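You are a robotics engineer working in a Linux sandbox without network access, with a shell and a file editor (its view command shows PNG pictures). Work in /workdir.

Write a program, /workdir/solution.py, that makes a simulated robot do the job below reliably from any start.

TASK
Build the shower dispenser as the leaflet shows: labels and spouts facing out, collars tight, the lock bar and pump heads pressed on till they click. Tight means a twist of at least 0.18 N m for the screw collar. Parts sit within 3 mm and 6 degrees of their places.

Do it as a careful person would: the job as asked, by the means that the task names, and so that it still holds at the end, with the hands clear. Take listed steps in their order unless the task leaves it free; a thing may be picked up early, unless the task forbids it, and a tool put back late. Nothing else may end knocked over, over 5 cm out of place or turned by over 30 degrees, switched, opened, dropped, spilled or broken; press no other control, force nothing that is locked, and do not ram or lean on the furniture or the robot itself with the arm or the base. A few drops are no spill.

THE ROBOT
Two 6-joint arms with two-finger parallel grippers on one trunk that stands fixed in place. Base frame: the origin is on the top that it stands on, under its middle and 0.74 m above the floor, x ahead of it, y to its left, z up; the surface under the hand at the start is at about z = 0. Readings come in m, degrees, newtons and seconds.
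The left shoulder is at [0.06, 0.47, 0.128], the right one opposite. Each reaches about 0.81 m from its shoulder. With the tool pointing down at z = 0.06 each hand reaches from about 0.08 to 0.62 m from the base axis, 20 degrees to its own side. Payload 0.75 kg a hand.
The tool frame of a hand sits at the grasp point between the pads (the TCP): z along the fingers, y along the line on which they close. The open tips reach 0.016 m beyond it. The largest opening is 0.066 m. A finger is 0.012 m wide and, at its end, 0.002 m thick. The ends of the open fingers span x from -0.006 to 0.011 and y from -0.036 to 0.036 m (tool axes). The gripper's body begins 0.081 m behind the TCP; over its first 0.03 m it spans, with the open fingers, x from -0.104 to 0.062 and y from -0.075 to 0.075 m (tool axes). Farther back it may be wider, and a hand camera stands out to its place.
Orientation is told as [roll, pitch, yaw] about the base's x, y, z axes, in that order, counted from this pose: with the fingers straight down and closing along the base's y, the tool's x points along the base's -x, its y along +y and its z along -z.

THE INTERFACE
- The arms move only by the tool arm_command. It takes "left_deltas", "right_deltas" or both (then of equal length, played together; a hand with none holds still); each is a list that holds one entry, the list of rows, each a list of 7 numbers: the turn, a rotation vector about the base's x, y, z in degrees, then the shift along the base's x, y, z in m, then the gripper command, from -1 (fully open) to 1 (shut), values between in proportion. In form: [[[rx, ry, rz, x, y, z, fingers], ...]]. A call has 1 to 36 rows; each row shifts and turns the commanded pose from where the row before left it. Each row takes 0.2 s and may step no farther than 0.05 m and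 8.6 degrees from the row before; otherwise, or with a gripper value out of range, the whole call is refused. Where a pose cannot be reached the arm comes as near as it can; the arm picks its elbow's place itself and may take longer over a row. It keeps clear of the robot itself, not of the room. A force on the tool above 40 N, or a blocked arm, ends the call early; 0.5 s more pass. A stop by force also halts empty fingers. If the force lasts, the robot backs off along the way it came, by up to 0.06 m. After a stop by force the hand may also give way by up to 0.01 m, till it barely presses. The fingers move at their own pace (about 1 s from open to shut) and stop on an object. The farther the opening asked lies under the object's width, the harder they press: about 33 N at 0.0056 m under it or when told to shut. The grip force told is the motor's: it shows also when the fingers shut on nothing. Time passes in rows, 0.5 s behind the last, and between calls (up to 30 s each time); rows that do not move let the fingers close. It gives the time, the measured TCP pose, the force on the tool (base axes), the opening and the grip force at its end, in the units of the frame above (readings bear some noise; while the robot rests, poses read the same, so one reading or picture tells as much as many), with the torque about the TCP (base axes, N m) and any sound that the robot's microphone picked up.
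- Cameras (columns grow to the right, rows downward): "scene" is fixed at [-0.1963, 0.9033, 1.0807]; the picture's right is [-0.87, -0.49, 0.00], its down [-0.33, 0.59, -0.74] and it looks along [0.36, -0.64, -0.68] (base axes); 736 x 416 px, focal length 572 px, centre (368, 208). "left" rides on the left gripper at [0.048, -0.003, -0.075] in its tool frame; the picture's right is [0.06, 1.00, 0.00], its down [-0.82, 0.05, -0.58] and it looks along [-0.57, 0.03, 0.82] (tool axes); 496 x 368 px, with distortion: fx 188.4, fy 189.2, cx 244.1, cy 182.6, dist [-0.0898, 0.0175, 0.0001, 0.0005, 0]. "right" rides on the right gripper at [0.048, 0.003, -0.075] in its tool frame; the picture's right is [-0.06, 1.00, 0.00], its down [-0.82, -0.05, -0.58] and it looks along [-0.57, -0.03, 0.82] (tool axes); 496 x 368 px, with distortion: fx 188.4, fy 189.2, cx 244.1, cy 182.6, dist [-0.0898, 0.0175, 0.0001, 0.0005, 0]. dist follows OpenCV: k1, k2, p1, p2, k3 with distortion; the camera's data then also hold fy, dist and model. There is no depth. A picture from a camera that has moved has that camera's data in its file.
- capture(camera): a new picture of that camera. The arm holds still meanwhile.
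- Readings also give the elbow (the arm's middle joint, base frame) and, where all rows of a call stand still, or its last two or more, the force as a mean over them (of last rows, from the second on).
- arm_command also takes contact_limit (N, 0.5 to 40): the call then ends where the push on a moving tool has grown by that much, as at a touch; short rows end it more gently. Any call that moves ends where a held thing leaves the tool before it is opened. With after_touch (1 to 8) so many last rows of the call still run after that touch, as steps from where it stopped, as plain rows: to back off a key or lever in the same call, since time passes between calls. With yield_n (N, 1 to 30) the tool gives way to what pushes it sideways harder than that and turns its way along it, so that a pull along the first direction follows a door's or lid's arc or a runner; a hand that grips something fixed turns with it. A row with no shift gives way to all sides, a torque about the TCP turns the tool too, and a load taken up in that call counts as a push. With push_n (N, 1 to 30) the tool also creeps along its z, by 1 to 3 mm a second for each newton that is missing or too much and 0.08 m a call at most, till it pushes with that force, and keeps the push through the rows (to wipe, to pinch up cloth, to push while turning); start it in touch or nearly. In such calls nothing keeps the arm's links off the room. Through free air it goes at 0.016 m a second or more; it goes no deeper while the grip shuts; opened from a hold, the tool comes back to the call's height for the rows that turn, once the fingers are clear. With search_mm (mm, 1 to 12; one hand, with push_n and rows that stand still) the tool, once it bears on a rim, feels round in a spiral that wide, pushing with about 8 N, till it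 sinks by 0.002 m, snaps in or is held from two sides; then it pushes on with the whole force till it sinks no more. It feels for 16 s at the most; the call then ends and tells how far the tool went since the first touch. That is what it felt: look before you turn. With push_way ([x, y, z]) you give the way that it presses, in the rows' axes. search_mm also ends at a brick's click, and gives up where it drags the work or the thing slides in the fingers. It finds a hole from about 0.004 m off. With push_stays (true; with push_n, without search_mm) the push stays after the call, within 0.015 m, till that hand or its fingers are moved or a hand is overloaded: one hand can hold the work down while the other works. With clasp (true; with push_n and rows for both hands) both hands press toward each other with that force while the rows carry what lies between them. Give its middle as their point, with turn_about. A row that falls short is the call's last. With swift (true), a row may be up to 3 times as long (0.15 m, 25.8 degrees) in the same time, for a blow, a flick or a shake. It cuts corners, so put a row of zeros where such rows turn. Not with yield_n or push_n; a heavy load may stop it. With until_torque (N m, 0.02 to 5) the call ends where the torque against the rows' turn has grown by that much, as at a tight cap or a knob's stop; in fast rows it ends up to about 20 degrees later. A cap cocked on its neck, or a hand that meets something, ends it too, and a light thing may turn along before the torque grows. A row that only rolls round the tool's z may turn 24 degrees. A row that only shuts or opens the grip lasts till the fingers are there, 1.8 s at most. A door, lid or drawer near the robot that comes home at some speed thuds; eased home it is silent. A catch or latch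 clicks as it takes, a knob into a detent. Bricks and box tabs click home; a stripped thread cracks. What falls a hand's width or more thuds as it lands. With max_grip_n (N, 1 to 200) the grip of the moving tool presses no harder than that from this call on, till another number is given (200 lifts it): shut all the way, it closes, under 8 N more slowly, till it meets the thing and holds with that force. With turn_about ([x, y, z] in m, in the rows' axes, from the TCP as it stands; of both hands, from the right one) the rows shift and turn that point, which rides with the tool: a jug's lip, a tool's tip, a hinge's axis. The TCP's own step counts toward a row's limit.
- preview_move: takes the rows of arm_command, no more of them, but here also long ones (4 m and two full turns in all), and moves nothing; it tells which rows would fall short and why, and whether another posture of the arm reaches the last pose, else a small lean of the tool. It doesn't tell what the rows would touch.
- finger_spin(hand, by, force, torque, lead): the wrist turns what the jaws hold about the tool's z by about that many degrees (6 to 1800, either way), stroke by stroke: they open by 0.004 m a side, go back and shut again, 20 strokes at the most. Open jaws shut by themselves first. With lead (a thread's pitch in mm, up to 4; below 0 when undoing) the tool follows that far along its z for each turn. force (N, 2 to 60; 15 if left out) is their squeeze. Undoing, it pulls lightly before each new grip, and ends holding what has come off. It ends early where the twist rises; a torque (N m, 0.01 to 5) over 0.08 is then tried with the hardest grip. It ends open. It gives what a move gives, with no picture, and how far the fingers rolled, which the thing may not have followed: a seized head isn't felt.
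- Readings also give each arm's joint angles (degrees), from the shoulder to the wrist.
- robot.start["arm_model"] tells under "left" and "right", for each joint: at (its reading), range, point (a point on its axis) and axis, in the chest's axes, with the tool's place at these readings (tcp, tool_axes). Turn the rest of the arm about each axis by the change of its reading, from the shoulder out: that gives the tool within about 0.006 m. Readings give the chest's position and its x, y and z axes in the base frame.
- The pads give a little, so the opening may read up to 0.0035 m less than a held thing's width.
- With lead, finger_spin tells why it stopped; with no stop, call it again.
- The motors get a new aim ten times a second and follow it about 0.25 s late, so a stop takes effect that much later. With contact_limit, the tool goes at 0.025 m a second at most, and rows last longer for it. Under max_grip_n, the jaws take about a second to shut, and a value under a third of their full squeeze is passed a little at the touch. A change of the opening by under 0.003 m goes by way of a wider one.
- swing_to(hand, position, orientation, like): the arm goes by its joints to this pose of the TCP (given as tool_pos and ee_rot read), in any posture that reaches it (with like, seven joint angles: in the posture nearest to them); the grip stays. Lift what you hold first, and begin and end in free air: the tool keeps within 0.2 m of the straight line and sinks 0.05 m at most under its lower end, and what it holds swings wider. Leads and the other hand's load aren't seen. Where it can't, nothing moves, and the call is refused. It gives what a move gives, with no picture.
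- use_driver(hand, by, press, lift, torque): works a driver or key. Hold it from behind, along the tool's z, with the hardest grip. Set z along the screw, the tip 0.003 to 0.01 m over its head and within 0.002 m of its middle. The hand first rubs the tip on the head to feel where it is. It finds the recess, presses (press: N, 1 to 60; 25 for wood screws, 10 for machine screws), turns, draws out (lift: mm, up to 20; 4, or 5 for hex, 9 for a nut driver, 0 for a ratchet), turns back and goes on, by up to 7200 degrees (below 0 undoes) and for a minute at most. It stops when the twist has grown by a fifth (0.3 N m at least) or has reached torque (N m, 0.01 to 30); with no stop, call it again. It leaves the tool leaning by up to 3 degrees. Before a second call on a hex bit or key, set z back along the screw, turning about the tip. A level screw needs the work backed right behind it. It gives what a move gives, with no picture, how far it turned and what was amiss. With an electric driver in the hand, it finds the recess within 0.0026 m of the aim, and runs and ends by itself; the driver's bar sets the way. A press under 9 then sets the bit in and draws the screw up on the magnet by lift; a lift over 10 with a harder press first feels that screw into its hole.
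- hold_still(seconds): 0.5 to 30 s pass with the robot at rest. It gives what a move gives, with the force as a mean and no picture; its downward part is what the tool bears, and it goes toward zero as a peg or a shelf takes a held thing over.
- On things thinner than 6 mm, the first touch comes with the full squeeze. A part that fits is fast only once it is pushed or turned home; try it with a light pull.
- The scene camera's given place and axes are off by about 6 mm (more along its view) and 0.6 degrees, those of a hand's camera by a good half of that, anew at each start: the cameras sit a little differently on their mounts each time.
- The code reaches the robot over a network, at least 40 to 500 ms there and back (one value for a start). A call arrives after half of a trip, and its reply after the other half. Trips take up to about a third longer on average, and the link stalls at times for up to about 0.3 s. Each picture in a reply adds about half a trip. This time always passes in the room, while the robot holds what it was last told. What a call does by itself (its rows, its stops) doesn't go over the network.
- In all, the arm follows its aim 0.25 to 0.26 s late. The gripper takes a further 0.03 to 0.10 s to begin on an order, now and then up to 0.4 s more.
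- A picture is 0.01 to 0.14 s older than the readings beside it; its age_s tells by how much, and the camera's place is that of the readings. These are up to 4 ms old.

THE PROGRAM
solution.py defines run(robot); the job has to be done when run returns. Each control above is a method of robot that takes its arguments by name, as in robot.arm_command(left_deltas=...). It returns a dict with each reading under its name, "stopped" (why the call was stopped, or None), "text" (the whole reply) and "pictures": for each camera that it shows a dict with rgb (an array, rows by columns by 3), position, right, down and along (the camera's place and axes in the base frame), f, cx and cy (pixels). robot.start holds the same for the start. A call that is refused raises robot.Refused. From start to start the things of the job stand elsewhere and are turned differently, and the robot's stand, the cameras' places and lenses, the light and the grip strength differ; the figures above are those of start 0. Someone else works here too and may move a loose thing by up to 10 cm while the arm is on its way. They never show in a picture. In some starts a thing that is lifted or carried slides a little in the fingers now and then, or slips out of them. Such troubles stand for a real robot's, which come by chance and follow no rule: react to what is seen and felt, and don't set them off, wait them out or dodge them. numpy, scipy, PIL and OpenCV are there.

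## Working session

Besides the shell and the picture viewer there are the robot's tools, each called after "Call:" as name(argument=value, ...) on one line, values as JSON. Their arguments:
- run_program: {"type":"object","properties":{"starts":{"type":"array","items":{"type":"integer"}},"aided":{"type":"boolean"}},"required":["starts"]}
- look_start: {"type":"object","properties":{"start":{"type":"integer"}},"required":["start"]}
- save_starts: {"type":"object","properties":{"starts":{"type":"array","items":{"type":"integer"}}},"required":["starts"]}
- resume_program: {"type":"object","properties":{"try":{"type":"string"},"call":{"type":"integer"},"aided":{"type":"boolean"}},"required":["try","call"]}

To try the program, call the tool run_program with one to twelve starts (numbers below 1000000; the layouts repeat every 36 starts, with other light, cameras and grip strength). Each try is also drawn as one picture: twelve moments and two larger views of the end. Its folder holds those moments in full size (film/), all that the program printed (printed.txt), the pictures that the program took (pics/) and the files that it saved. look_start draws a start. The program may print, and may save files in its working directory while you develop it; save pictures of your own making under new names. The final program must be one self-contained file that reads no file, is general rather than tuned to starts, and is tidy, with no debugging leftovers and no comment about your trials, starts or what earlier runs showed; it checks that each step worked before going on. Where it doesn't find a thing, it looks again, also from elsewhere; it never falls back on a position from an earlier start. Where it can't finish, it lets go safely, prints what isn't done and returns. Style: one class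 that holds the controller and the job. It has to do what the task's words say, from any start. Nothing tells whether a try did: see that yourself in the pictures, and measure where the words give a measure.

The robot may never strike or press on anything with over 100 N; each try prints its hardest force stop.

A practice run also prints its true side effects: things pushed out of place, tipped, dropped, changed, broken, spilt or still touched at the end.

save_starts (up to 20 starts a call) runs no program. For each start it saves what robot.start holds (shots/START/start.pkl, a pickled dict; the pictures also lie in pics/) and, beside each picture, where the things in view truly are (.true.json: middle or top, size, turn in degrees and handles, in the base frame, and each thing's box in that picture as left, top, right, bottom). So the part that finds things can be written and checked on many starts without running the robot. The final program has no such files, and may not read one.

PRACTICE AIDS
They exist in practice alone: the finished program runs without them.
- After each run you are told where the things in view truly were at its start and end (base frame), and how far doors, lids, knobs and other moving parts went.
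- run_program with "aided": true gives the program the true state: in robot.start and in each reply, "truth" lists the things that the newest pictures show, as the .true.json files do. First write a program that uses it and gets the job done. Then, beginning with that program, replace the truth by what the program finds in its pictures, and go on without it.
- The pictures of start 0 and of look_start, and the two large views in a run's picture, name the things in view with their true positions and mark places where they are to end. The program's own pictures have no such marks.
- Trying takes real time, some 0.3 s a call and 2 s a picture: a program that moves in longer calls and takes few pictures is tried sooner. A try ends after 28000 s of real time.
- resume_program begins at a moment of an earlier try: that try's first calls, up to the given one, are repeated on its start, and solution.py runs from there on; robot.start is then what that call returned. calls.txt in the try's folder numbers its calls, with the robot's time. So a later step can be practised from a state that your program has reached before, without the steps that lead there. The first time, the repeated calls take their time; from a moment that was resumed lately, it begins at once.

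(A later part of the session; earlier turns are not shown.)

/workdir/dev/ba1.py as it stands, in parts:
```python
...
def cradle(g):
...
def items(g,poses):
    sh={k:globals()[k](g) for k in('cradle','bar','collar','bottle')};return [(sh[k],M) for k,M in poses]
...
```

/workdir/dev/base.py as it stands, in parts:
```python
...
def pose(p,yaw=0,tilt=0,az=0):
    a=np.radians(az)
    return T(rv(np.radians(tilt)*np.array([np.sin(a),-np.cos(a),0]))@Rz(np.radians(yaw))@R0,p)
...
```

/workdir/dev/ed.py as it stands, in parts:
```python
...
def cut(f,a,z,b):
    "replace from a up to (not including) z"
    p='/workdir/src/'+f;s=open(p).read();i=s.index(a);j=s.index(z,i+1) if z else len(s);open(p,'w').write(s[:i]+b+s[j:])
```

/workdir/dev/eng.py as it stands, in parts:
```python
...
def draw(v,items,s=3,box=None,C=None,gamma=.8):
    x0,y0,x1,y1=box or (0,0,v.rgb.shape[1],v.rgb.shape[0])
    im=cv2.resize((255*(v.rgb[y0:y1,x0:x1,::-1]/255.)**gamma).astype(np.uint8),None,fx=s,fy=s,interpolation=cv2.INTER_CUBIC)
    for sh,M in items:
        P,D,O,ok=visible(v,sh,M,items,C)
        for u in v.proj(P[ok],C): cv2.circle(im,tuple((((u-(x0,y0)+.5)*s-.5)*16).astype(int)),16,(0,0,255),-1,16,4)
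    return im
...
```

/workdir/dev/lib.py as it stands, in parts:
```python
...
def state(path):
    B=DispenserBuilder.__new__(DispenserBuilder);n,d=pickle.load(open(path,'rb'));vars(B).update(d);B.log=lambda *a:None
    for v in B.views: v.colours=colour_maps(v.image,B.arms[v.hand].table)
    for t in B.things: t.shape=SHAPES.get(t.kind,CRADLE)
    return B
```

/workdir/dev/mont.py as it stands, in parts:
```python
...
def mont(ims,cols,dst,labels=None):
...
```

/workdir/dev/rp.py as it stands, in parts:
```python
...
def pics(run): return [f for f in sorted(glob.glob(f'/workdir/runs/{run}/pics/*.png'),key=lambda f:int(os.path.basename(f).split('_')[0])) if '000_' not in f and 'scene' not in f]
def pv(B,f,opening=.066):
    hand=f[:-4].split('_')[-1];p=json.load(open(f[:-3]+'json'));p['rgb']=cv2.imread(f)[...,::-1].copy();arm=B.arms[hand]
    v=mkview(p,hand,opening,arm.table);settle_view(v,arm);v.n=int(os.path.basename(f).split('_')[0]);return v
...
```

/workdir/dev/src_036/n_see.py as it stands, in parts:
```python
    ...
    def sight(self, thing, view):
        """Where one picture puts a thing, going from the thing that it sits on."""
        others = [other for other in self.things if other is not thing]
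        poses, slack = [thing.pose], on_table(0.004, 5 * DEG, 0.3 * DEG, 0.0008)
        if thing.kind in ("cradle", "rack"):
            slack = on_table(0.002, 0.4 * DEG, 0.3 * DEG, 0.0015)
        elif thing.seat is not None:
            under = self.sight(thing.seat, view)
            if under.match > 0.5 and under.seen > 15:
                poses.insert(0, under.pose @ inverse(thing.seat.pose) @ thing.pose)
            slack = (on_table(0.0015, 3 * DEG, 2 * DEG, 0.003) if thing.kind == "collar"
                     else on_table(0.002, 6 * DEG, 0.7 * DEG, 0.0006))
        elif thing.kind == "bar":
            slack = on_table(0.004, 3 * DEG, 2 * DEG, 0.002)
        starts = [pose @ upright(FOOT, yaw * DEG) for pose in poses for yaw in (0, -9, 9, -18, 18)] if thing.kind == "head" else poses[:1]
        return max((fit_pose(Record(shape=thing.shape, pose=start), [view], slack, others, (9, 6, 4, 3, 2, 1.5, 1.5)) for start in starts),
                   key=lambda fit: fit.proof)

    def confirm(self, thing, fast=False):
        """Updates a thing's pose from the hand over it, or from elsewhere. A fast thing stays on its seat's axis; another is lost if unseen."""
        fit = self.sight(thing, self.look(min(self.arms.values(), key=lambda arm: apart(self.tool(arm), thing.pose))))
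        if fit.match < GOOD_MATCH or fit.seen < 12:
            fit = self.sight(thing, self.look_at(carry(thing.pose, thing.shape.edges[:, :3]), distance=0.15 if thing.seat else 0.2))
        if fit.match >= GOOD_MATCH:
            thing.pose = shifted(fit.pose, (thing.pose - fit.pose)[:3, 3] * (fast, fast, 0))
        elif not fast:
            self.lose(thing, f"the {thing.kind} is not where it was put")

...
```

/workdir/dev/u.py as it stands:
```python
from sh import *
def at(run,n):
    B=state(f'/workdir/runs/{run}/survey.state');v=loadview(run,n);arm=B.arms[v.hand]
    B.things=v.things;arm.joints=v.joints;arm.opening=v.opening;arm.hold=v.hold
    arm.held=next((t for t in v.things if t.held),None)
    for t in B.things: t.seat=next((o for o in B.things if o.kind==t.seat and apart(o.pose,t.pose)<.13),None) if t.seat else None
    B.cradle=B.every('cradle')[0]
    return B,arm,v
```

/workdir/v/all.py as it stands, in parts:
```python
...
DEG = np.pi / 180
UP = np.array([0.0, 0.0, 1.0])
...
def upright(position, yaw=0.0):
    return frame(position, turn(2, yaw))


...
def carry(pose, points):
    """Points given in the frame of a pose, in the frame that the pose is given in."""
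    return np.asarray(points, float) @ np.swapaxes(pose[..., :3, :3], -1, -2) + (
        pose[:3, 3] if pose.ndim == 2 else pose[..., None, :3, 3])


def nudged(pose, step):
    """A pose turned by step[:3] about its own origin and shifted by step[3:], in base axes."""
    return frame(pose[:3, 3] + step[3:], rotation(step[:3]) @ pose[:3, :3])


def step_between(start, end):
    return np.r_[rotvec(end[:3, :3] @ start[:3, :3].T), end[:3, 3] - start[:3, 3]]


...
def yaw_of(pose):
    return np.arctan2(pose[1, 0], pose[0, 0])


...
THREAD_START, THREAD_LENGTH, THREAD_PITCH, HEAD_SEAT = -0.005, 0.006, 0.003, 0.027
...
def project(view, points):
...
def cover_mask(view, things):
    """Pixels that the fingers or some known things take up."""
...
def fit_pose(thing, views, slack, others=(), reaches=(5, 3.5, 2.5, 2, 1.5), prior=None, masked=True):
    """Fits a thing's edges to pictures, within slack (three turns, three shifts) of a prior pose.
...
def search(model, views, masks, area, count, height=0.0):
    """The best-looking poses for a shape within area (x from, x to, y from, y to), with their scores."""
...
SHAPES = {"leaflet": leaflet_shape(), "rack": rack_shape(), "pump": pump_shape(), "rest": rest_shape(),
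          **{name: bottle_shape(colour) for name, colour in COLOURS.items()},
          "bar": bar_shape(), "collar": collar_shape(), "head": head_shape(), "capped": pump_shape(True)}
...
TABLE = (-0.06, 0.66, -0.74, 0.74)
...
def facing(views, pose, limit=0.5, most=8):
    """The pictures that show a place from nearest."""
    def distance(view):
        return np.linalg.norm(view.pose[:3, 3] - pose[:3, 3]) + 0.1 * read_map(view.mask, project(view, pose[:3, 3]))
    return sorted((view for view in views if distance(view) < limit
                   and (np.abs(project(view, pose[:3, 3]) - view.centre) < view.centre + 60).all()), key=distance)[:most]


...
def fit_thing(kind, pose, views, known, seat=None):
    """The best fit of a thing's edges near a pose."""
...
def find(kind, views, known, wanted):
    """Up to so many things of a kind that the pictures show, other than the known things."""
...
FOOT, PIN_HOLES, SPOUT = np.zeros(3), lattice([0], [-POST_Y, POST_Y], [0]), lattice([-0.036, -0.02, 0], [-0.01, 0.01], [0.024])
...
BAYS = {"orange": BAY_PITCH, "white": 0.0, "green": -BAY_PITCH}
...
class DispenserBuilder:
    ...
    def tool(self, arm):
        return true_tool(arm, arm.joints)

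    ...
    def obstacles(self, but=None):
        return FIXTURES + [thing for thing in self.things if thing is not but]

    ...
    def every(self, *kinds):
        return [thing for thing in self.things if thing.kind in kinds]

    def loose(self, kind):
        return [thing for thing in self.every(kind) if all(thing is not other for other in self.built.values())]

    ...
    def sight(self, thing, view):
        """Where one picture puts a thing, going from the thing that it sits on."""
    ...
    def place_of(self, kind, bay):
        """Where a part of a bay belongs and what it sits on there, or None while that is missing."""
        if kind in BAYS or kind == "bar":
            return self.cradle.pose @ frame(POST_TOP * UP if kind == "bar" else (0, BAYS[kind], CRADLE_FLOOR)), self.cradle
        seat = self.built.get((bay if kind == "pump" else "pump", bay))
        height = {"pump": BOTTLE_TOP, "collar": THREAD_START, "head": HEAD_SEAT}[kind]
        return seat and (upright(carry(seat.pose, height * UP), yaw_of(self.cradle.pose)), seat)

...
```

View /workdir/v/a.png

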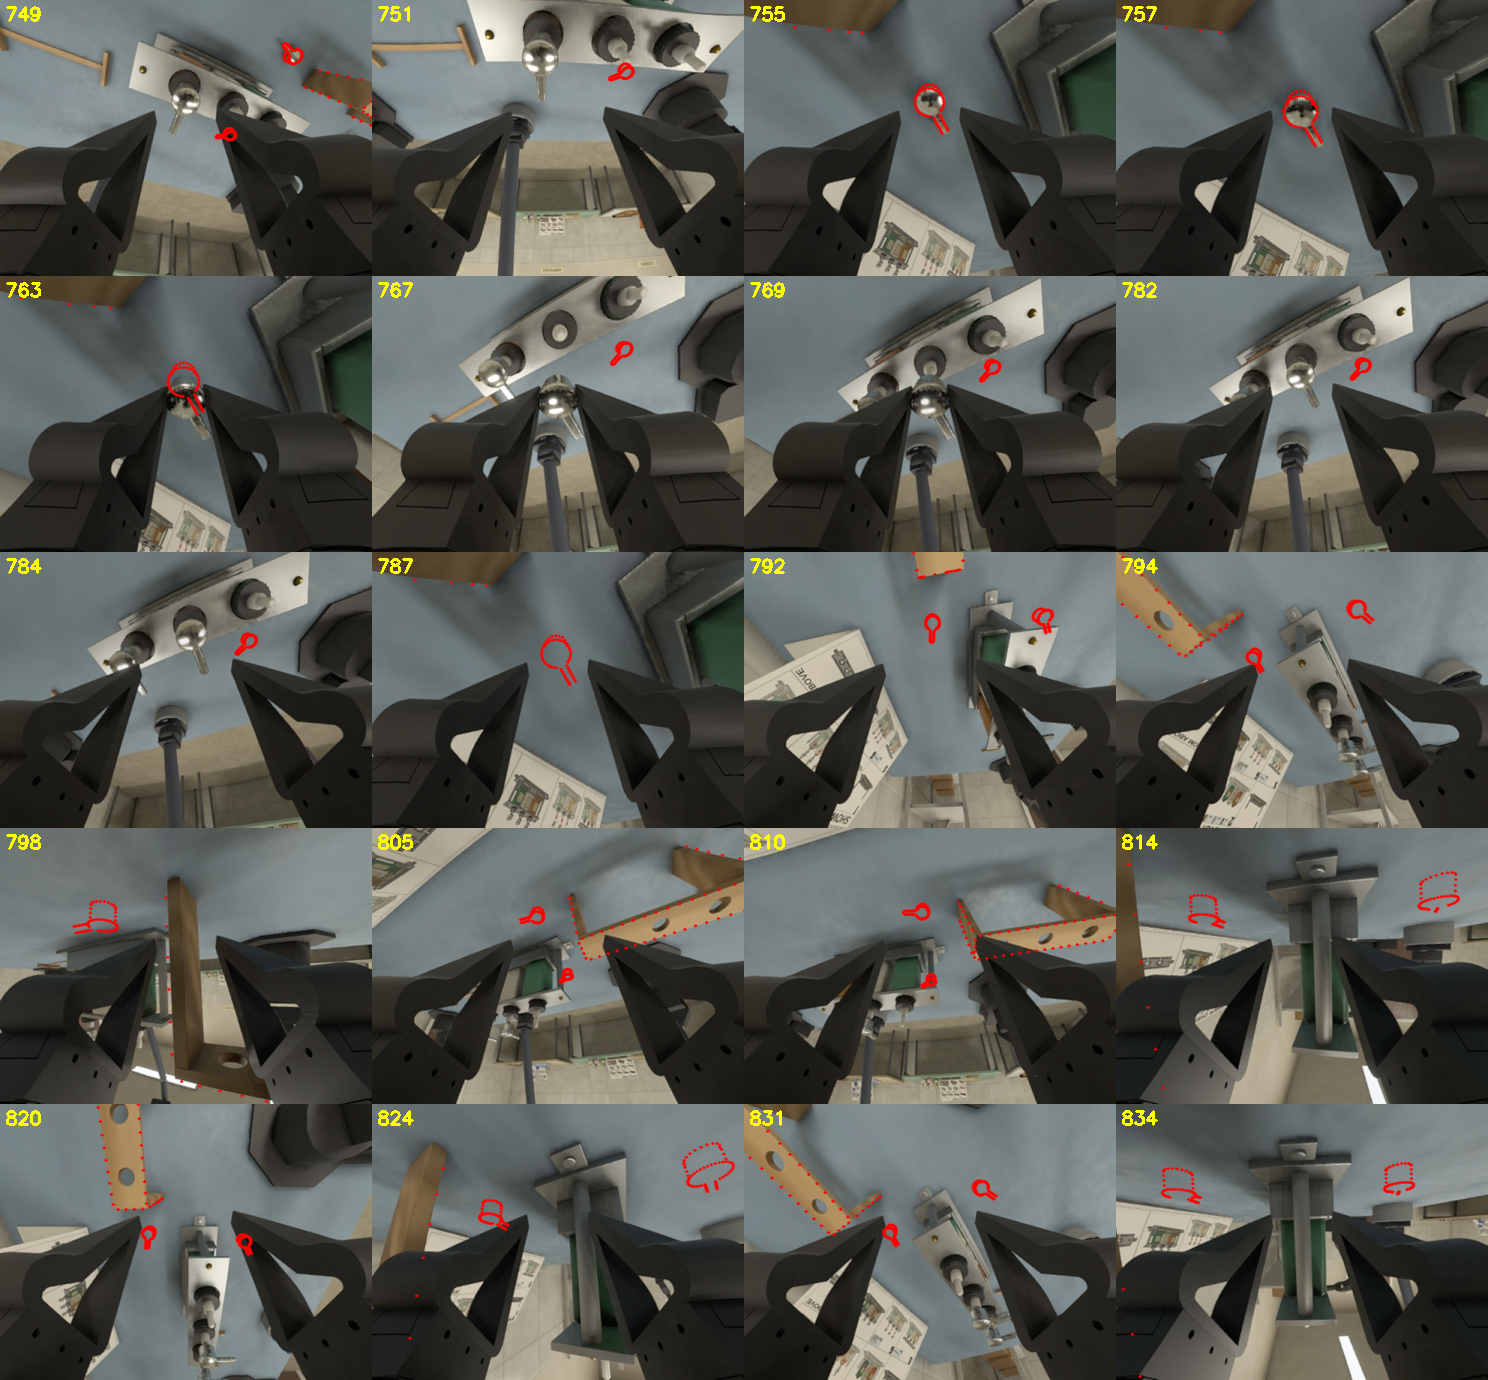

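```bash
cd /workdir/dev; sed -n 71,103p ../src/b_shape.py; grep -n "def head_shape" -A22 ../src/b_shape.py; grep -n "def collar_shape" -A14 ../src/b_shape.py; cat > q19.py <<'E'
from rp import *
run='036_start77';B=state(f'/workdir/v/{run}.state')
known=[t for t in B.things if t.kind!='head'];masks=[cover_mask(v,known) for v in B.views]
for g in search(SHAPES['head'],B.views,masks,TABLE,8):
    t=fit_thing('head',g.pose,B.views,known);print(g.pose[:2,3]*1e3,round(yaw_of(g.pose)/DEG),'%.2f'%g.score,t.pose[:2,3]*1e3,'%.2f'%t.match,t.seen)
h=Record(shape=SHAPES['head'],pose=upright((.265,-.596,0),171*DEG));V=facing(B.views,h.pose)
def crop(v,p,r=45,s=3,things=()):
    u=np.clip(project(v,p).astype(int),r,np.array([496,368])-r);return draw(v,list(things),s,(u[0]-r,u[1]-r,u[0]+r,u[1]+r))
ims=[crop(v,h.pose[:3,3],things=[h]) for v in V];lab=[str(v.n) for v in V]
for f in pics(run):
    n=int(os.path.basename(f)[:3])
    if n in(792,794,805,810,820,831,841,851):
        v=pv(B,f);r=find('head',[v],known,1);print(n,[(t.pose[:2,3]*1e3,round(t.match,2),t.seen) for t in r]);ims.append(crop(v,carry(B.cradle.pose,(0,-.145,0)),things=[B.cradle]));lab.append(str(n))
mont(ims,5,'/workdir/v/a.png',lab)
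E
python3 q19.py
```

```text
BAY_PITCH, POST_Y, POST_TOP, PIN_TOP, CRADLE_FLOOR, CRADLE_RIM = 0.068, 0.12, 0.1335, 0.149, 0.007, 0.045


def cradle_shape():
    edges = [rectangle(0.0396, 0.1347, 0.007, 8, 24)]
    solids = [block(0.0396, 0.1347, 0, 0.007)]
    for k in (-1, 1):
        edges += [line((k * 0.0307, -0.1, CRADLE_RIM), (k * 0.0307, 0.1, CRADLE_RIM), 20, (k, 0, 0), 1),
                  line((k * 0.0272, -0.1, CRADLE_RIM), (k * 0.0272, 0.1, CRADLE_RIM), 20, (-k, 0, 0), 1),
                  line((-0.025, k * 0.0951, CRADLE_RIM), (0.025, k * 0.0951, CRADLE_RIM), 8, (0, -k, 0), 1),
                  rectangle(0.025, 0.0069, CRADLE_RIM, 8, 0, 1, k * 0.034),
                  line((-0.0116, k * 0.1566, 0.0036), (0.0116, k * 0.1566, 0.0036), 4, (0, k, 0)),
                  rectangle(0.0116, 0.009, 0.0036, 0, 3, 0, k * 0.147),
                  rod((0, k * POST_Y, 0.05), (0, k * POST_Y, POST_TOP), 0.0069, 10),
                  ring(POST_TOP, 0.0069, 10, 1, y=k * POST_Y),
                  rod((0, k * POST_Y, 0.1355), (0, k * POST_Y, 0.146), 0.003, 3)]
        solids += [block(0.00175, 0.1026, 0, CRADLE_RIM, x=k * 0.02895),
                   block(0.0307, 0.00375, 0, CRADLE_RIM, y=k * 0.09885),
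                   block(0.0307, 0.0069, 0, CRADLE_RIM, y=k * 0.034),
                   cylinder(0.0069, 0, POST_TOP, y=k * POST_Y), cylinder(0.003, POST_TOP, PIN_TOP, y=k * POST_Y)]
    probes = [(lattice([-0.03, 0, 0.03], np.linspace(-0.125, 0.125, 7), [0.007]), "plain", 1),
              (np.r_[lattice([-0.058, 0.058], np.linspace(-0.13, 0.13, 7), [0.007]),
                     lattice([-0.028, 0.028], [-0.15, 0.15], [0.007])], "table", 1)]
    return shape(edges, solids, probes, [(circle(0.007, 0.015, 3), "plain", 1)], np.pi, 45, 0.006, 1500)


BOTTLE_TOP, BOTTLE_SHOULDER, BOTTLE_HALF, NECK_RADIUS = 0.141, 0.1244, 0.0248, 0.0128
RACK_TOP, RACK_PITCH, TUBE_END, PUMP_TOP = 0.136, 0.06, -0.125, 0.04
COLLAR_RADIUS, COLLAR_TOP, HEAD_TOP, BAR_THICKNESS = 0.017, 0.0184, 0.022, 0.006
REST_LENGTH, REST_TOP = 0.204, 0.014
THREAD_START, THREAD_LENGTH, THREAD_PITCH, HEAD_SEAT = -0.005, 0.006, 0.003, 0.027


162:def head_shape():
163-    """Origin: the middle of its underside. The spout points along -x."""
164-    edges = [torus(0.0193, 0.0126, 0.0016, 32, (-2.75, 2.75)), rod((0, 0, 0.002), (0, 0, 0.015), 0.0109, 3),
165-             ring(0.0003, 0.0109, 20), rod((-0.014, 0, 0.018), (-0.036, 0, 0.018), 0.0032, 9),
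166-             line((-0.0371, -0.002, 0.0188), (-0.0371, 0.002, 0.0188), 2, (-1, 0, 0))]
167-    solids = [cylinder(0.0109, 0, 0.019), cylinder(0.012, 0.0183, 0.0203), cylinder(0.009, 0.019, HEAD_TOP),
168-              block(0.0135, 0.0024, 0.0156, 0.0204, x=-0.0235)]
169-    probes = [(np.r_[circle(0.018, 0.007, 6), [(0, 0, 0.006)]], "pale", 1),
170-              (between((-0.016, 0, 0.018), (-0.036, 0, 0.018), 4), "pale", 0.6),
171-              (np.r_[circle(0.012, 0.023, 8, arc=(-2.4, 2.4)), lattice([-0.03], [-0.012, 0.012], [0.018])], "table", 1)]
172-    return shape(edges, solids, probes, [(circle(0.018, 0.007, 4), "pale", 1), (circle(0.012, 0.023, 6), "table", 1)], 2 * np.pi, 24, 0.004, 800)
173-
174-
175-def bar_shape():
176-    """Origin: the middle of its underside."""
177-    edges = [rectangle(0.027, 0.132, z, 5, 20) for z in (0.0005, BAR_THICKNESS)]
178-    edges += [ring(z, 0.0195, 16, y=k * BAY_PITCH) for k in (-1, 0, 1) for z in (BAR_THICKNESS,)]
179-    edges += [ring(BAR_THICKNESS, 0.0038, 6, y=k * POST_Y) for k in (-1, 1)]
180-    solids = [block(0.00375, 0.132, 0, BAR_THICKNESS, x=k * 0.02325) for k in (-1, 1)]
181-    solids += [block(0.027, half, 0, BAR_THICKNESS, y=k * y) for k in (-1, 1) for half, y in ((0.0145, 0.034), (0.0143, 0.1018))]
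182-    probes = [(np.r_[lattice([-0.018, 0.018], [-0.122, -0.1, -0.034, 0.034, 0.1, 0.122], [0.005]),
183-                     lattice([-0.023, 0.023], [-0.068, 0, 0.068], [0.005])], "plain", 1),
184-              (np.r_[lattice([-0.04, 0.04], np.linspace(-0.12, 0.12, 5), [0.003]),
155:def collar_shape():
156-    edges = [ring(COLLAR_TOP, COLLAR_RADIUS, 30), ring(COLLAR_TOP, 0.0076, 14), ring(0.0011, COLLAR_RADIUS, 30, -1),
157-             rod((0, 0, 0.003), (0, 0, 0.016), COLLAR_RADIUS, 3, -1)]
158-    probes = [(circle(0.014, 0.0125, 8), "dark", 1), (circle(0.009, 0.028, 12), "not dark", 1)]
159-    return shape(edges, [cylinder(COLLAR_RADIUS, 0.0011, COLLAR_TOP)], probes, probes, cell=0.004, places=6000)
160-
161-
162-def head_shape():
163-    """Origin: the middle of its underside. The spout points along -x."""
164-    edges = [torus(0.0193, 0.0126, 0.0016, 32, (-2.75, 2.75)), rod((0, 0, 0.002), (0, 0, 0.015), 0.0109, 3),
165-             ring(0.0003, 0.0109, 20), rod((-0.014, 0, 0.018), (-0.036, 0, 0.018), 0.0032, 9),
166-             line((-0.0371, -0.002, 0.0188), (-0.0371, 0.002, 0.0188), 2, (-1, 0, 0))]
167-    solids = [cylinder(0.0109, 0, 0.019), cylinder(0.012, 0.0183, 0.0203), cylinder(0.009, 0.019, HEAD_TOP),
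168-              block(0.0135, 0.0024, 0.0156, 0.0204, x=-0.0235)]
169-    probes = [(np.r_[circle(0.018, 0.007, 6), [(0, 0, 0.006)]], "pale", 1),
[ 368. -276.] -98 0.92 [ 364.2  -272.68] 0.84 377
[ 156. -256.] -68 0.82 [ 155.78 -253.41] 0.86 493
[256.  -4.] 113 0.78 [253.4   -4.08] 0.49 404
[196. 108.] -82 0.71 [198.07 105.11] 0.26 464
[ 252. -296.] -82 0.71 [ 254.33 -294.35] 0.48 329
[196. 132.] -82 0.70 [198.53 128.6 ] 0.26 492
[196. 160.] 82 0.69 [198.51 161.82] 0.26 497
[196. 180.] 82 0.67 [189.87 181.82] 0.26 457
792 []
794 []
805 [(array([ 290.38, -276.6 ]), np.float64(0.61), 67)]
810 [(array([ 265.87, -294.47]), np.float64(0.58), 57)]
820 [(array([ 261.77, -298.88]), np.float64(0.59), 61)]
831 [(array([ 252.41, -298.28]), np.float64(0.59), 61)]
841 [(array([ 246.19, -298.88]), np.float64(0.61), 56)]
851 [(array([ 254.55, -301.11]), np.float64(0.65), 59)]
```

View /workdir/v/a.png

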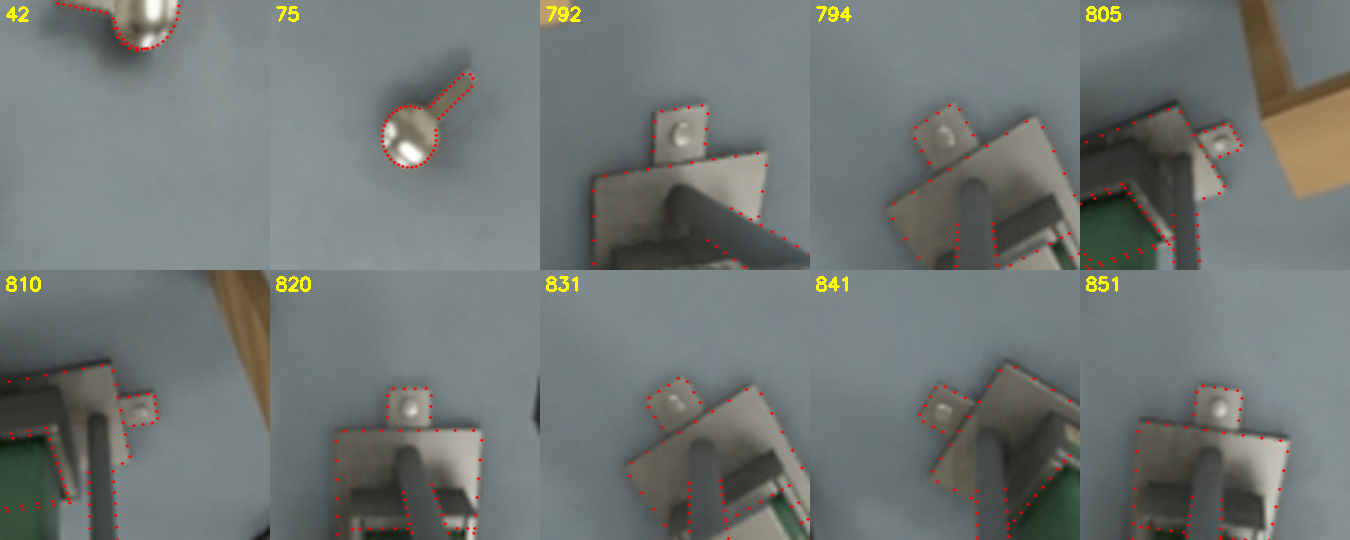

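```bash
cd /workdir/dev; grep -n "def rest_shape" -A16 ../src/b_shape.py; cat > q20.py <<'E'
from rp import *
run='036_start77';B=state(f'/workdir/v/{run}.state');F=pics(run)[28:];V=[pv(B,f) for f in F];sel=[]
for i,v in enumerate(V):
    for t in B.every('collar','bar'):
        if np.linalg.norm(v.tool[:3,3]-t.pose[:3,3])<.08:
            m=B.sight(t,v).match;print(v.n,t.kind,round(m,2))
            if m<.55: sel+=range(i,i+4)
sel=sorted(set(sel))[:20]
mont([draw(V[i],B.every('collar','bar'),.75,None,.8) for i in sel],4,'/workdir/v/a.png',[str(V[i].n) for i in sel])
E
python3 q20.py
```

```text
190:def rest_shape():
191-    """The low wooden trestle on the table. Origin: under the middle of one end, as the bar may cover the other."""
192-    middle, ends = REST_LENGTH / 2, (0, REST_LENGTH)
193-    edges = [rectangle(0.0055, 0.09, 0.01, 0, 10, 0, middle)] + [rectangle(0.035, 0.004, REST_TOP, 6, 1, 0, y) for y in ends]
194-    solids = [block(0.0055, 0.1, 0, 0.01, y=middle)] + [block(0.035, 0.004, 0, REST_TOP, y=y) for y in ends]
195-    probes = [(lattice([0], middle + np.linspace(-0.09, 0.09, 7), [0.008]), "wood", 1),
196-              (lattice([-0.028, -0.015, 0.015, 0.028], ends, [0.01]), "wood", 1),
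197-              (lattice([-0.022, 0.022], middle + np.array([-0.12, -0.07, 0, 0.07, 0.12]), [0.008]), "not wood", 1)]
198-    return shape(edges, solids, probes, [(circle(0.01, 0, 1), "wood", 1)], 2 * np.pi, 120, 0.004, 300)
199-
200-
201-def leaflet_shape():
202-    """A tent card that faces along -x."""
203-    foot, top, half = np.array([-0.0964, 0, 0.005]), np.array([0.053, 0, 0.262]), np.array([0, 0.21, 0])
204-    edges = [line(foot - half, foot + half, 30, (-1, 0, 0), 1), line(top - half, top + half, 10, (1, 0, 1), 1)]
205-    edges += [line(foot + k * half, top + k * half, 20, (0, k, 0), 1) for k in (-1, 1)]
206-    solids = [block((0.096 - x) / 2, 0.21, 0, z, x=(0.096 + x) / 2)
358 collar 0.93
360 collar 0.95
366 collar 0.16
447 collar 0.89
450 collar 0.91
456 collar 0.23
535 collar 0.99
537 collar 0.93
547 collar 0.19
656 bar 0.15
665 bar 0.2
667 bar 0.18
674 bar 0.12
```

View /workdir/v/a.png

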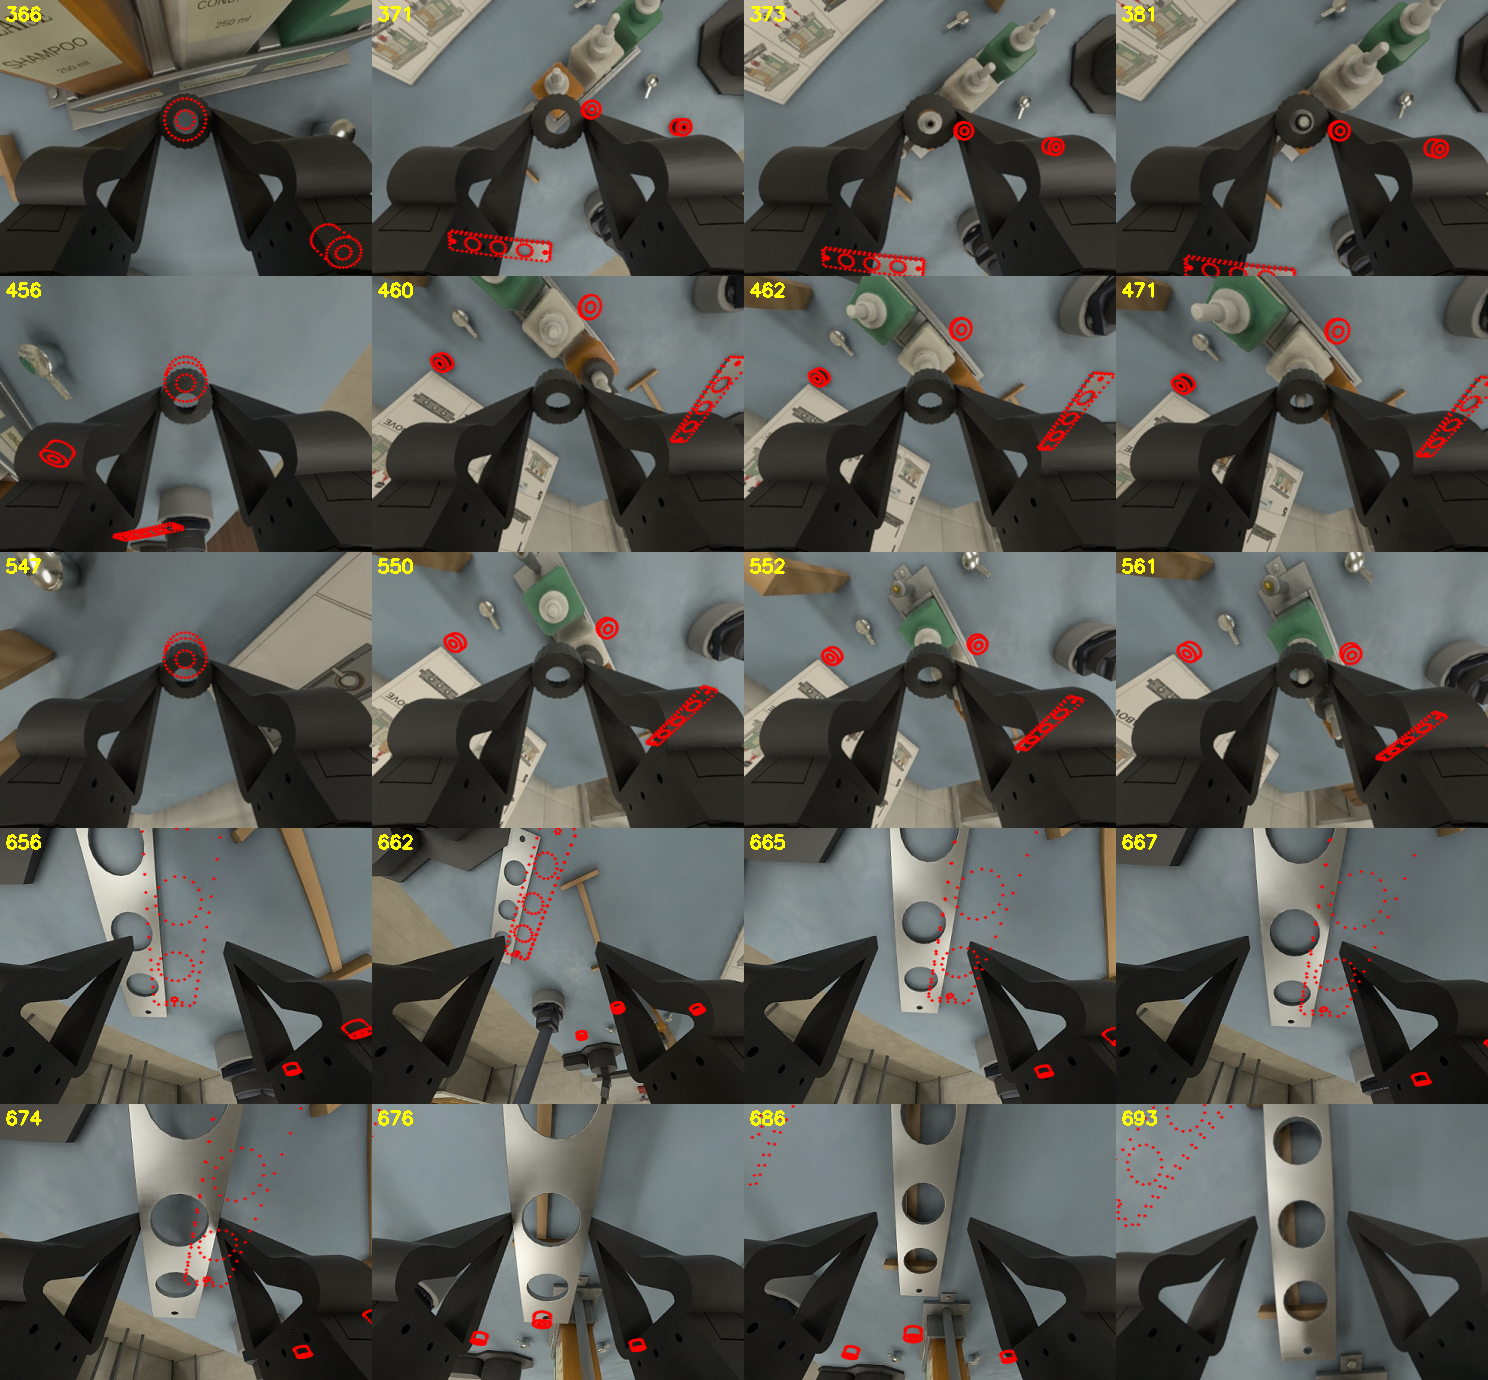

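```bash
cd /workdir/dev; cat > q21.py <<'E'
from rp import *
run='036_start77';B=state(f'/workdir/v/{run}.state')
def crop(v,p,r=45,s=3,things=()):
    u=np.clip(project(v,p).astype(int),r,np.array([496,368])-r);return draw(v,list(things),s,(u[0]-r,u[1]-r,u[0]+r,u[1]+r),.7)
ims=[];lab=[]
for f in pics(run):
    n=int(os.path.basename(f)[:3]);bay='orange' if 382<n<445 else 'white' if 472<n<533 else 'green' if 562<n<655 else None
    if bay: v=pv(B,f);ims.append(crop(v,carry(B.cradle.pose,(0,BAYS[bay],.15)),52,2));lab.append(str(n))
mont(ims,7,'/workdir/v/a.png',lab)
E
python3 q21.py
```

```text
(no output)
```

View /workdir/v/a.png

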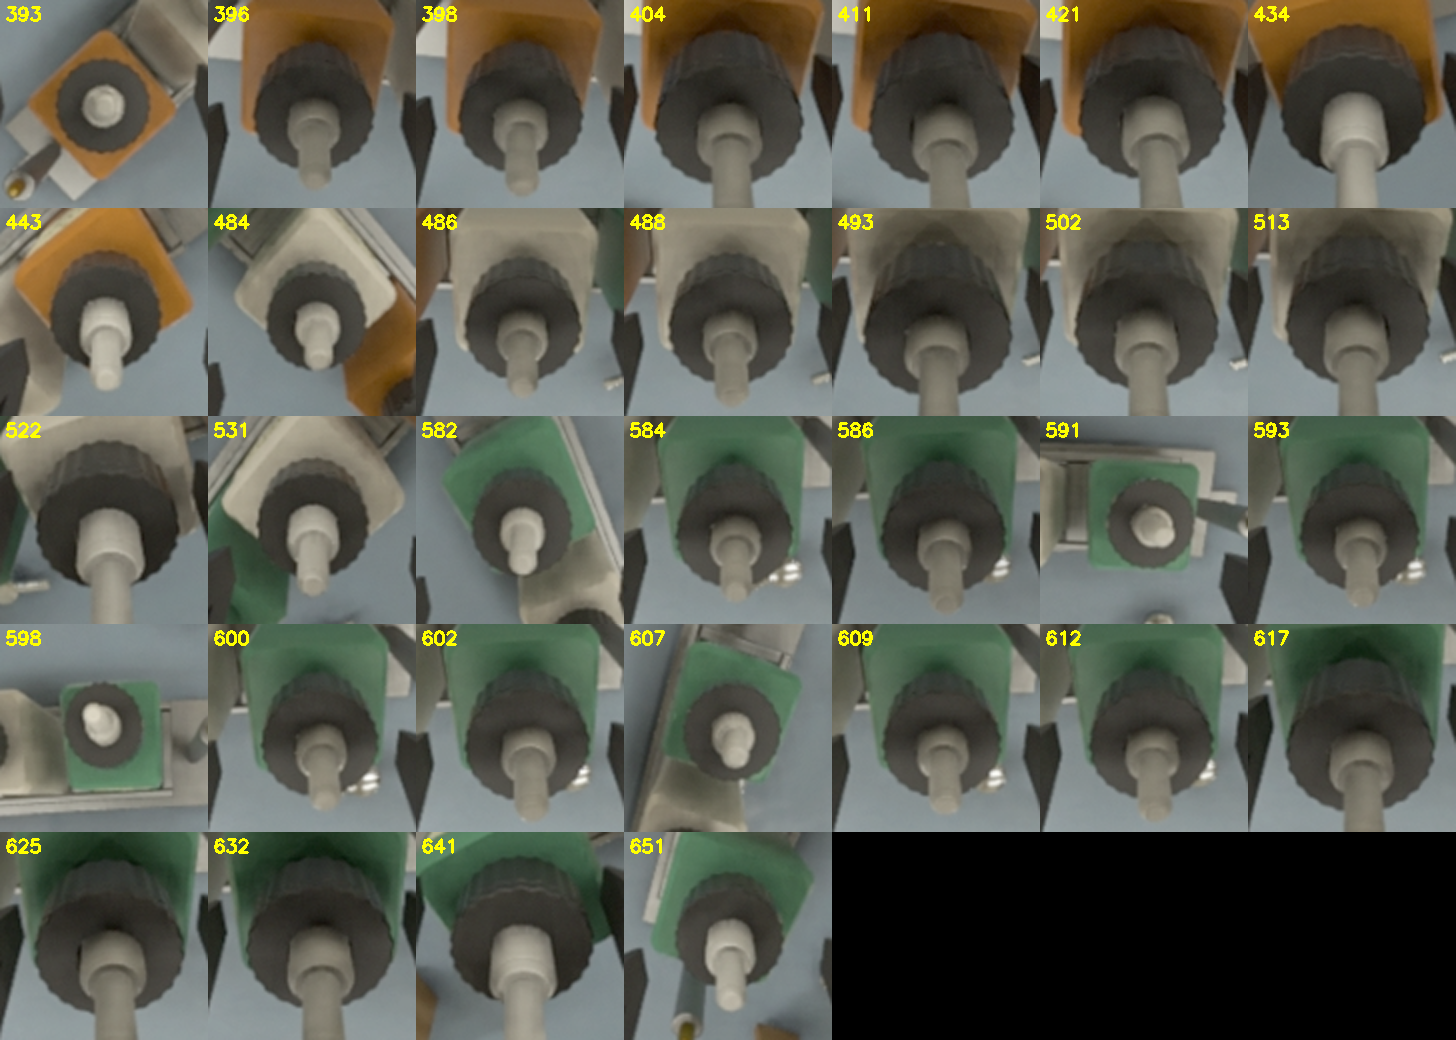

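```bash
cd /workdir/dev; cat > q22.py <<'E'
from rp import *
run='036_start77';B=state(f'/workdir/v/{run}.state')
def crop(v,p,r=45,s=3,things=(),others=None):
    u=np.clip(project(v,p).astype(int),r,np.array([496,368])-r);return draw(v,list(things),s,(u[0]-r,u[1]-r,u[0]+r,u[1]+r),.7,others=others)
for kind in ('b','pump','collar'):
    for bay in BAYS:
        k=bay if kind=='b' else kind;t=B.loose(k)[0];t.pose,t.seat=B.place_of(k,bay);B.built[k,bay]=t
ims=[];lab=[]
for f in pics(run):
    n=int(os.path.basename(f)[:3])
    if 580<n<635:
        v=pv(B,f,.048);fit=B.sight(t,v);ims.append(crop(v,t.pose[:3,3]+.012*UP,48,3,[Record(shape=t.shape,pose=fit.pose)],B.obstacles(t)[8:]+[Record(shape=t.shape,pose=fit.pose)]));lab.append('%d %.2f/%d u%.2f'%(n,fit.match,fit.seen,B.sight(t.seat,v).match));print(lab[-1],step_between(t.pose,fit.pose)*np.repeat([1/DEG,1e3],3))
mont(ims,5,'/workdir/v/a.png',lab)
E
python3 q22.py; cd ../runs; for k in collar head pump bar green white orange; do echo $k $(cat 03[0-3]*/log.txt | grep -E "sight/(reach_for|confirm) $k " | awk '{print substr($4,2,4)}' | sort | head -24); done
```

```text
582 0.94/57 u0.68 [ 0.    0.25 -0.82 -0.76 -0.66 -0.54]
584 0.84/54 u0.77 [ 0.2  -0.2  -0.42 -0.79 -1.13 -0.29]
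586 0.82/53 u0.76 [ 0.15  0.01  0.13 -1.02 -1.29 -0.34]
591 0.86/57 u0.52 [-0.34  0.46 -0.17 -0.41 -1.19  0.15]
593 0.79/54 u0.77 [-0.1  -0.12 -0.34 -0.93 -1.31 -0.41]
598 0.90/58 u0.58 [ 0.82 -0.83  1.8  -0.04 -0.37 -0.75]
600 0.89/53 u0.67 [ 0.02 -0.38 -0.15 -1.03 -1.25 -0.45]
602 0.87/53 u0.81 [-0.09  0.1   0.08 -0.95 -1.1  -0.56]
607 0.92/57 u0.50 [ 1.28  0.08 -0.   -0.67 -0.54 -0.19]
609 0.79/53 u0.78 [ 0.15 -0.5  -0.05 -1.13 -1.01 -0.87]
612 0.76/54 u0.82 [ 0.18  0.26 -0.19 -0.9  -1.18 -0.4 ]
617 0.82/52 u0.66 [-0.15 -0.64  0.43 -0.64 -1.12  0.17]
625 0.71/52 u0.56 [-0.01 -0.64 -2.7  -0.01 -0.68 -1.8 ]
632 0.63/54 u0.54 [ 0.04 -1.22 -1.81  0.07 -1.11 -4.  ]
collar 0.00 0.00 0.00 0.00 0.00 0.01 0.01 0.21 0.72 0.73 0.73 0.74 0.74 0.74 0.75 0.75 0.75 0.75 0.75 0.75 0.76 0.76 0.76 0.76
head 0.07 0.30 0.38 0.39 0.40 0.55 0.59 0.61 0.62 0.62 0.64 0.64 0.66 0.67 0.67 0.67 0.68 0.68 0.68 0.69 0.69 0.69 0.69 0.69
pump 0.57 0.61 0.62 0.63 0.64 0.66 0.66 0.66 0.67 0.67 0.68 0.68 0.68 0.69 0.69 0.70 0.70 0.71 0.71 0.71 0.72 0.72 0.74 0.74
bar 0.17 0.29 0.34 0.37 0.41 0.54 0.54 0.55 0.57 0.57 0.63 0.65 0.77 0.77 0.78 0.78 0.78 0.80 0.80 0.81 0.81 0.81 0.81 0.81
green 0.64 0.67 0.68 0.69 0.70 0.71 0.73 0.73 0.74 0.74 0.74 0.75 0.75 0.75 0.76 0.76 0.76 0.76 0.76 0.76 0.76 0.76 0.77 0.77
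white 0.68 0.69 0.73 0.74 0.75 0.76 0.76 0.76 0.77 0.77 0.78 0.79 0.79 0.79 0.80 0.80 0.80 0.81 0.81 0.81 0.82 0.82 0.82 0.82
orange 0.69 0.75 0.77 0.77 0.77 0.78 0.78 0.78 0.78 0.80 0.80 0.81 0.81 0.81 0.81 0.81 0.81 0.82 0.82 0.82 0.82 0.83 0.83 0.83
```

View /workdir/v/a.png

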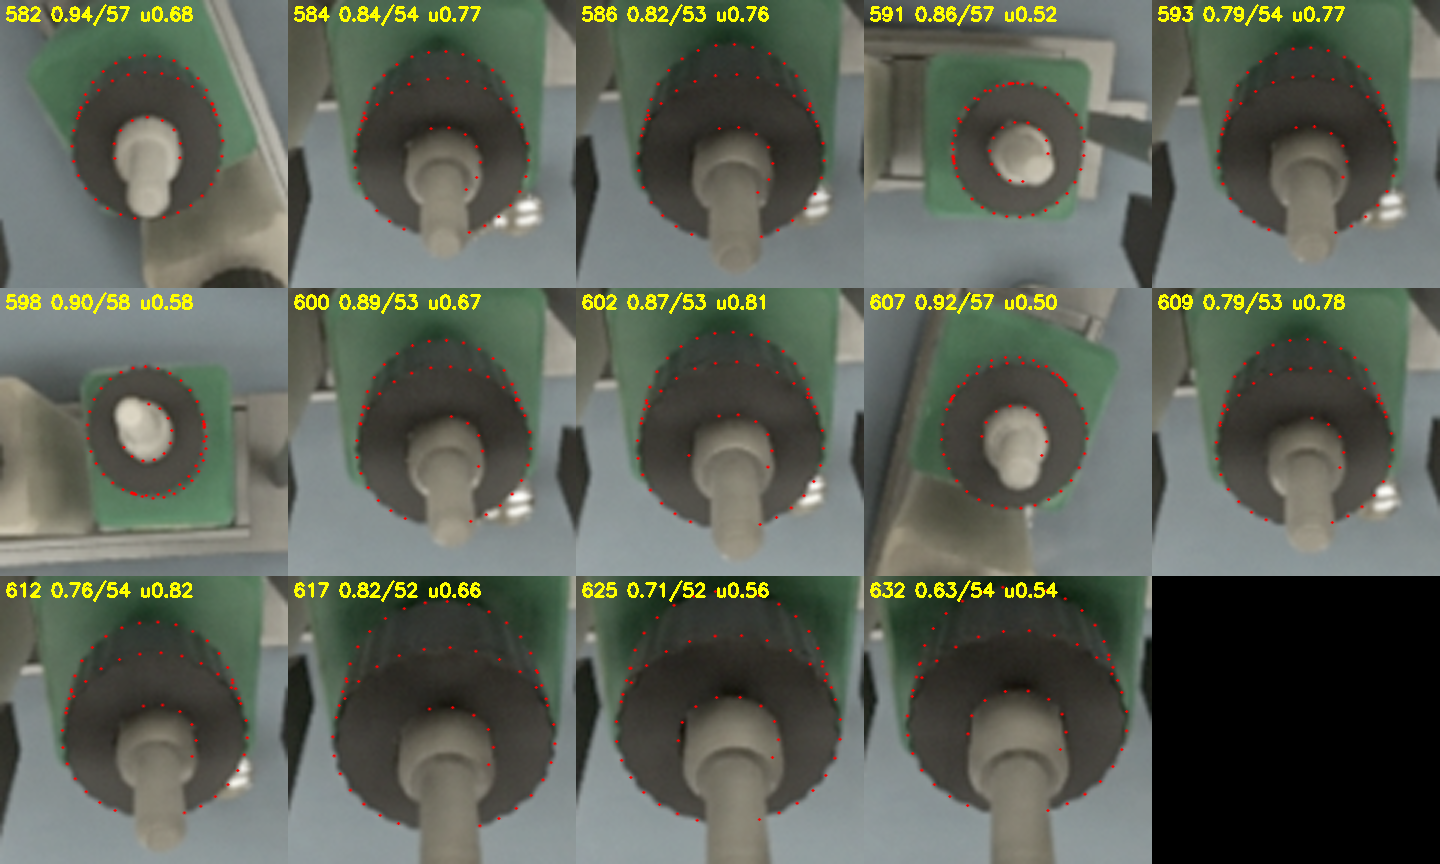

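```bash
cd /workdir/dev; cat > q23.py <<'E'
from rp import *
run='036_start77';B=state(f'/workdir/v/{run}.state')
for kind in ('b','pump','collar'):
    for bay in BAYS:
        k=bay if kind=='b' else kind;t=B.loose(k)[0];t.pose,t.seat=B.place_of(k,bay);B.built[k,bay]=t
V={int(os.path.basename(f)[:3]):f for f in pics(run)};V={n:pv(B,f,.048) for n,f in V.items() if 580<n<613};p0,s0=t.pose,t.seat.pose
rng=np.random.default_rng(0);M=[]
for trial in range(25):
    t.seat.pose=nudged(s0,rng.normal(0,1,6)*[.5*DEG,.5*DEG,1,.001,.001,.0007]);t.pose=upright(carry(t.seat.pose,THREAD_START*UP));row=[]
    for n,v in V.items():
        f=B.sight(t,v);row.append(f.match)
        t.pose=upright(f.pose[:3,3]) if f.match>.55 else p0
    M.append(row)
M=np.array(M);print(list(V));print(M.min(0));print(np.median(M,0));print((M<.55).mean())
E
python3 q23.py; cat > e.py <<'E'
from ed import *
cut('n_see.py','        starts = [pose @ upright(FOOT, yaw * DEG)','    def confirm(','''        starts = [pose @ upright(FOOT, yaw * DEG) for pose in poses for yaw in ((0, -9, 9, -18, 18) if thing.kind == "head" else (0,))]
        fits = [fit_pose(Record(shape=thing.shape, pose=start), [view], slack, others, (9, 6, 4, 3, 2, 1.5, 1.5))
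                for start in (starts if thing.kind == "head" else starts[:1])]
        if max(fit.match for fit in fits) < 0.7:
            fits += [fit_pose(Record(shape=thing.shape, pose=start), [view], slack, others, (4, 3, 2, 1.5, 1.5)) for start in starts]
        return max(fits, key=lambda fit: fit.proof)

''')
E
python3 e.py; python3 q23.py
```

```text
[582, 584, 586, 591, 593, 598, 600, 602, 607, 609, 612]
[0.89 0.75 0.73 0.86 0.68 0.84 0.74 0.81 0.86 0.7  0.72]
[0.92 0.81 0.79 0.89 0.76 0.88 0.87 0.83 0.9  0.76 0.75]
0.0
[582, 584, 586, 591, 593, 598, 600, 602, 607, 609, 612]
[0.86 0.77 0.73 0.85 0.71 0.88 0.77 0.81 0.84 0.7  0.72]
[0.9  0.81 0.79 0.89 0.76 0.91 0.87 0.83 0.9  0.76 0.75]
0.0
```

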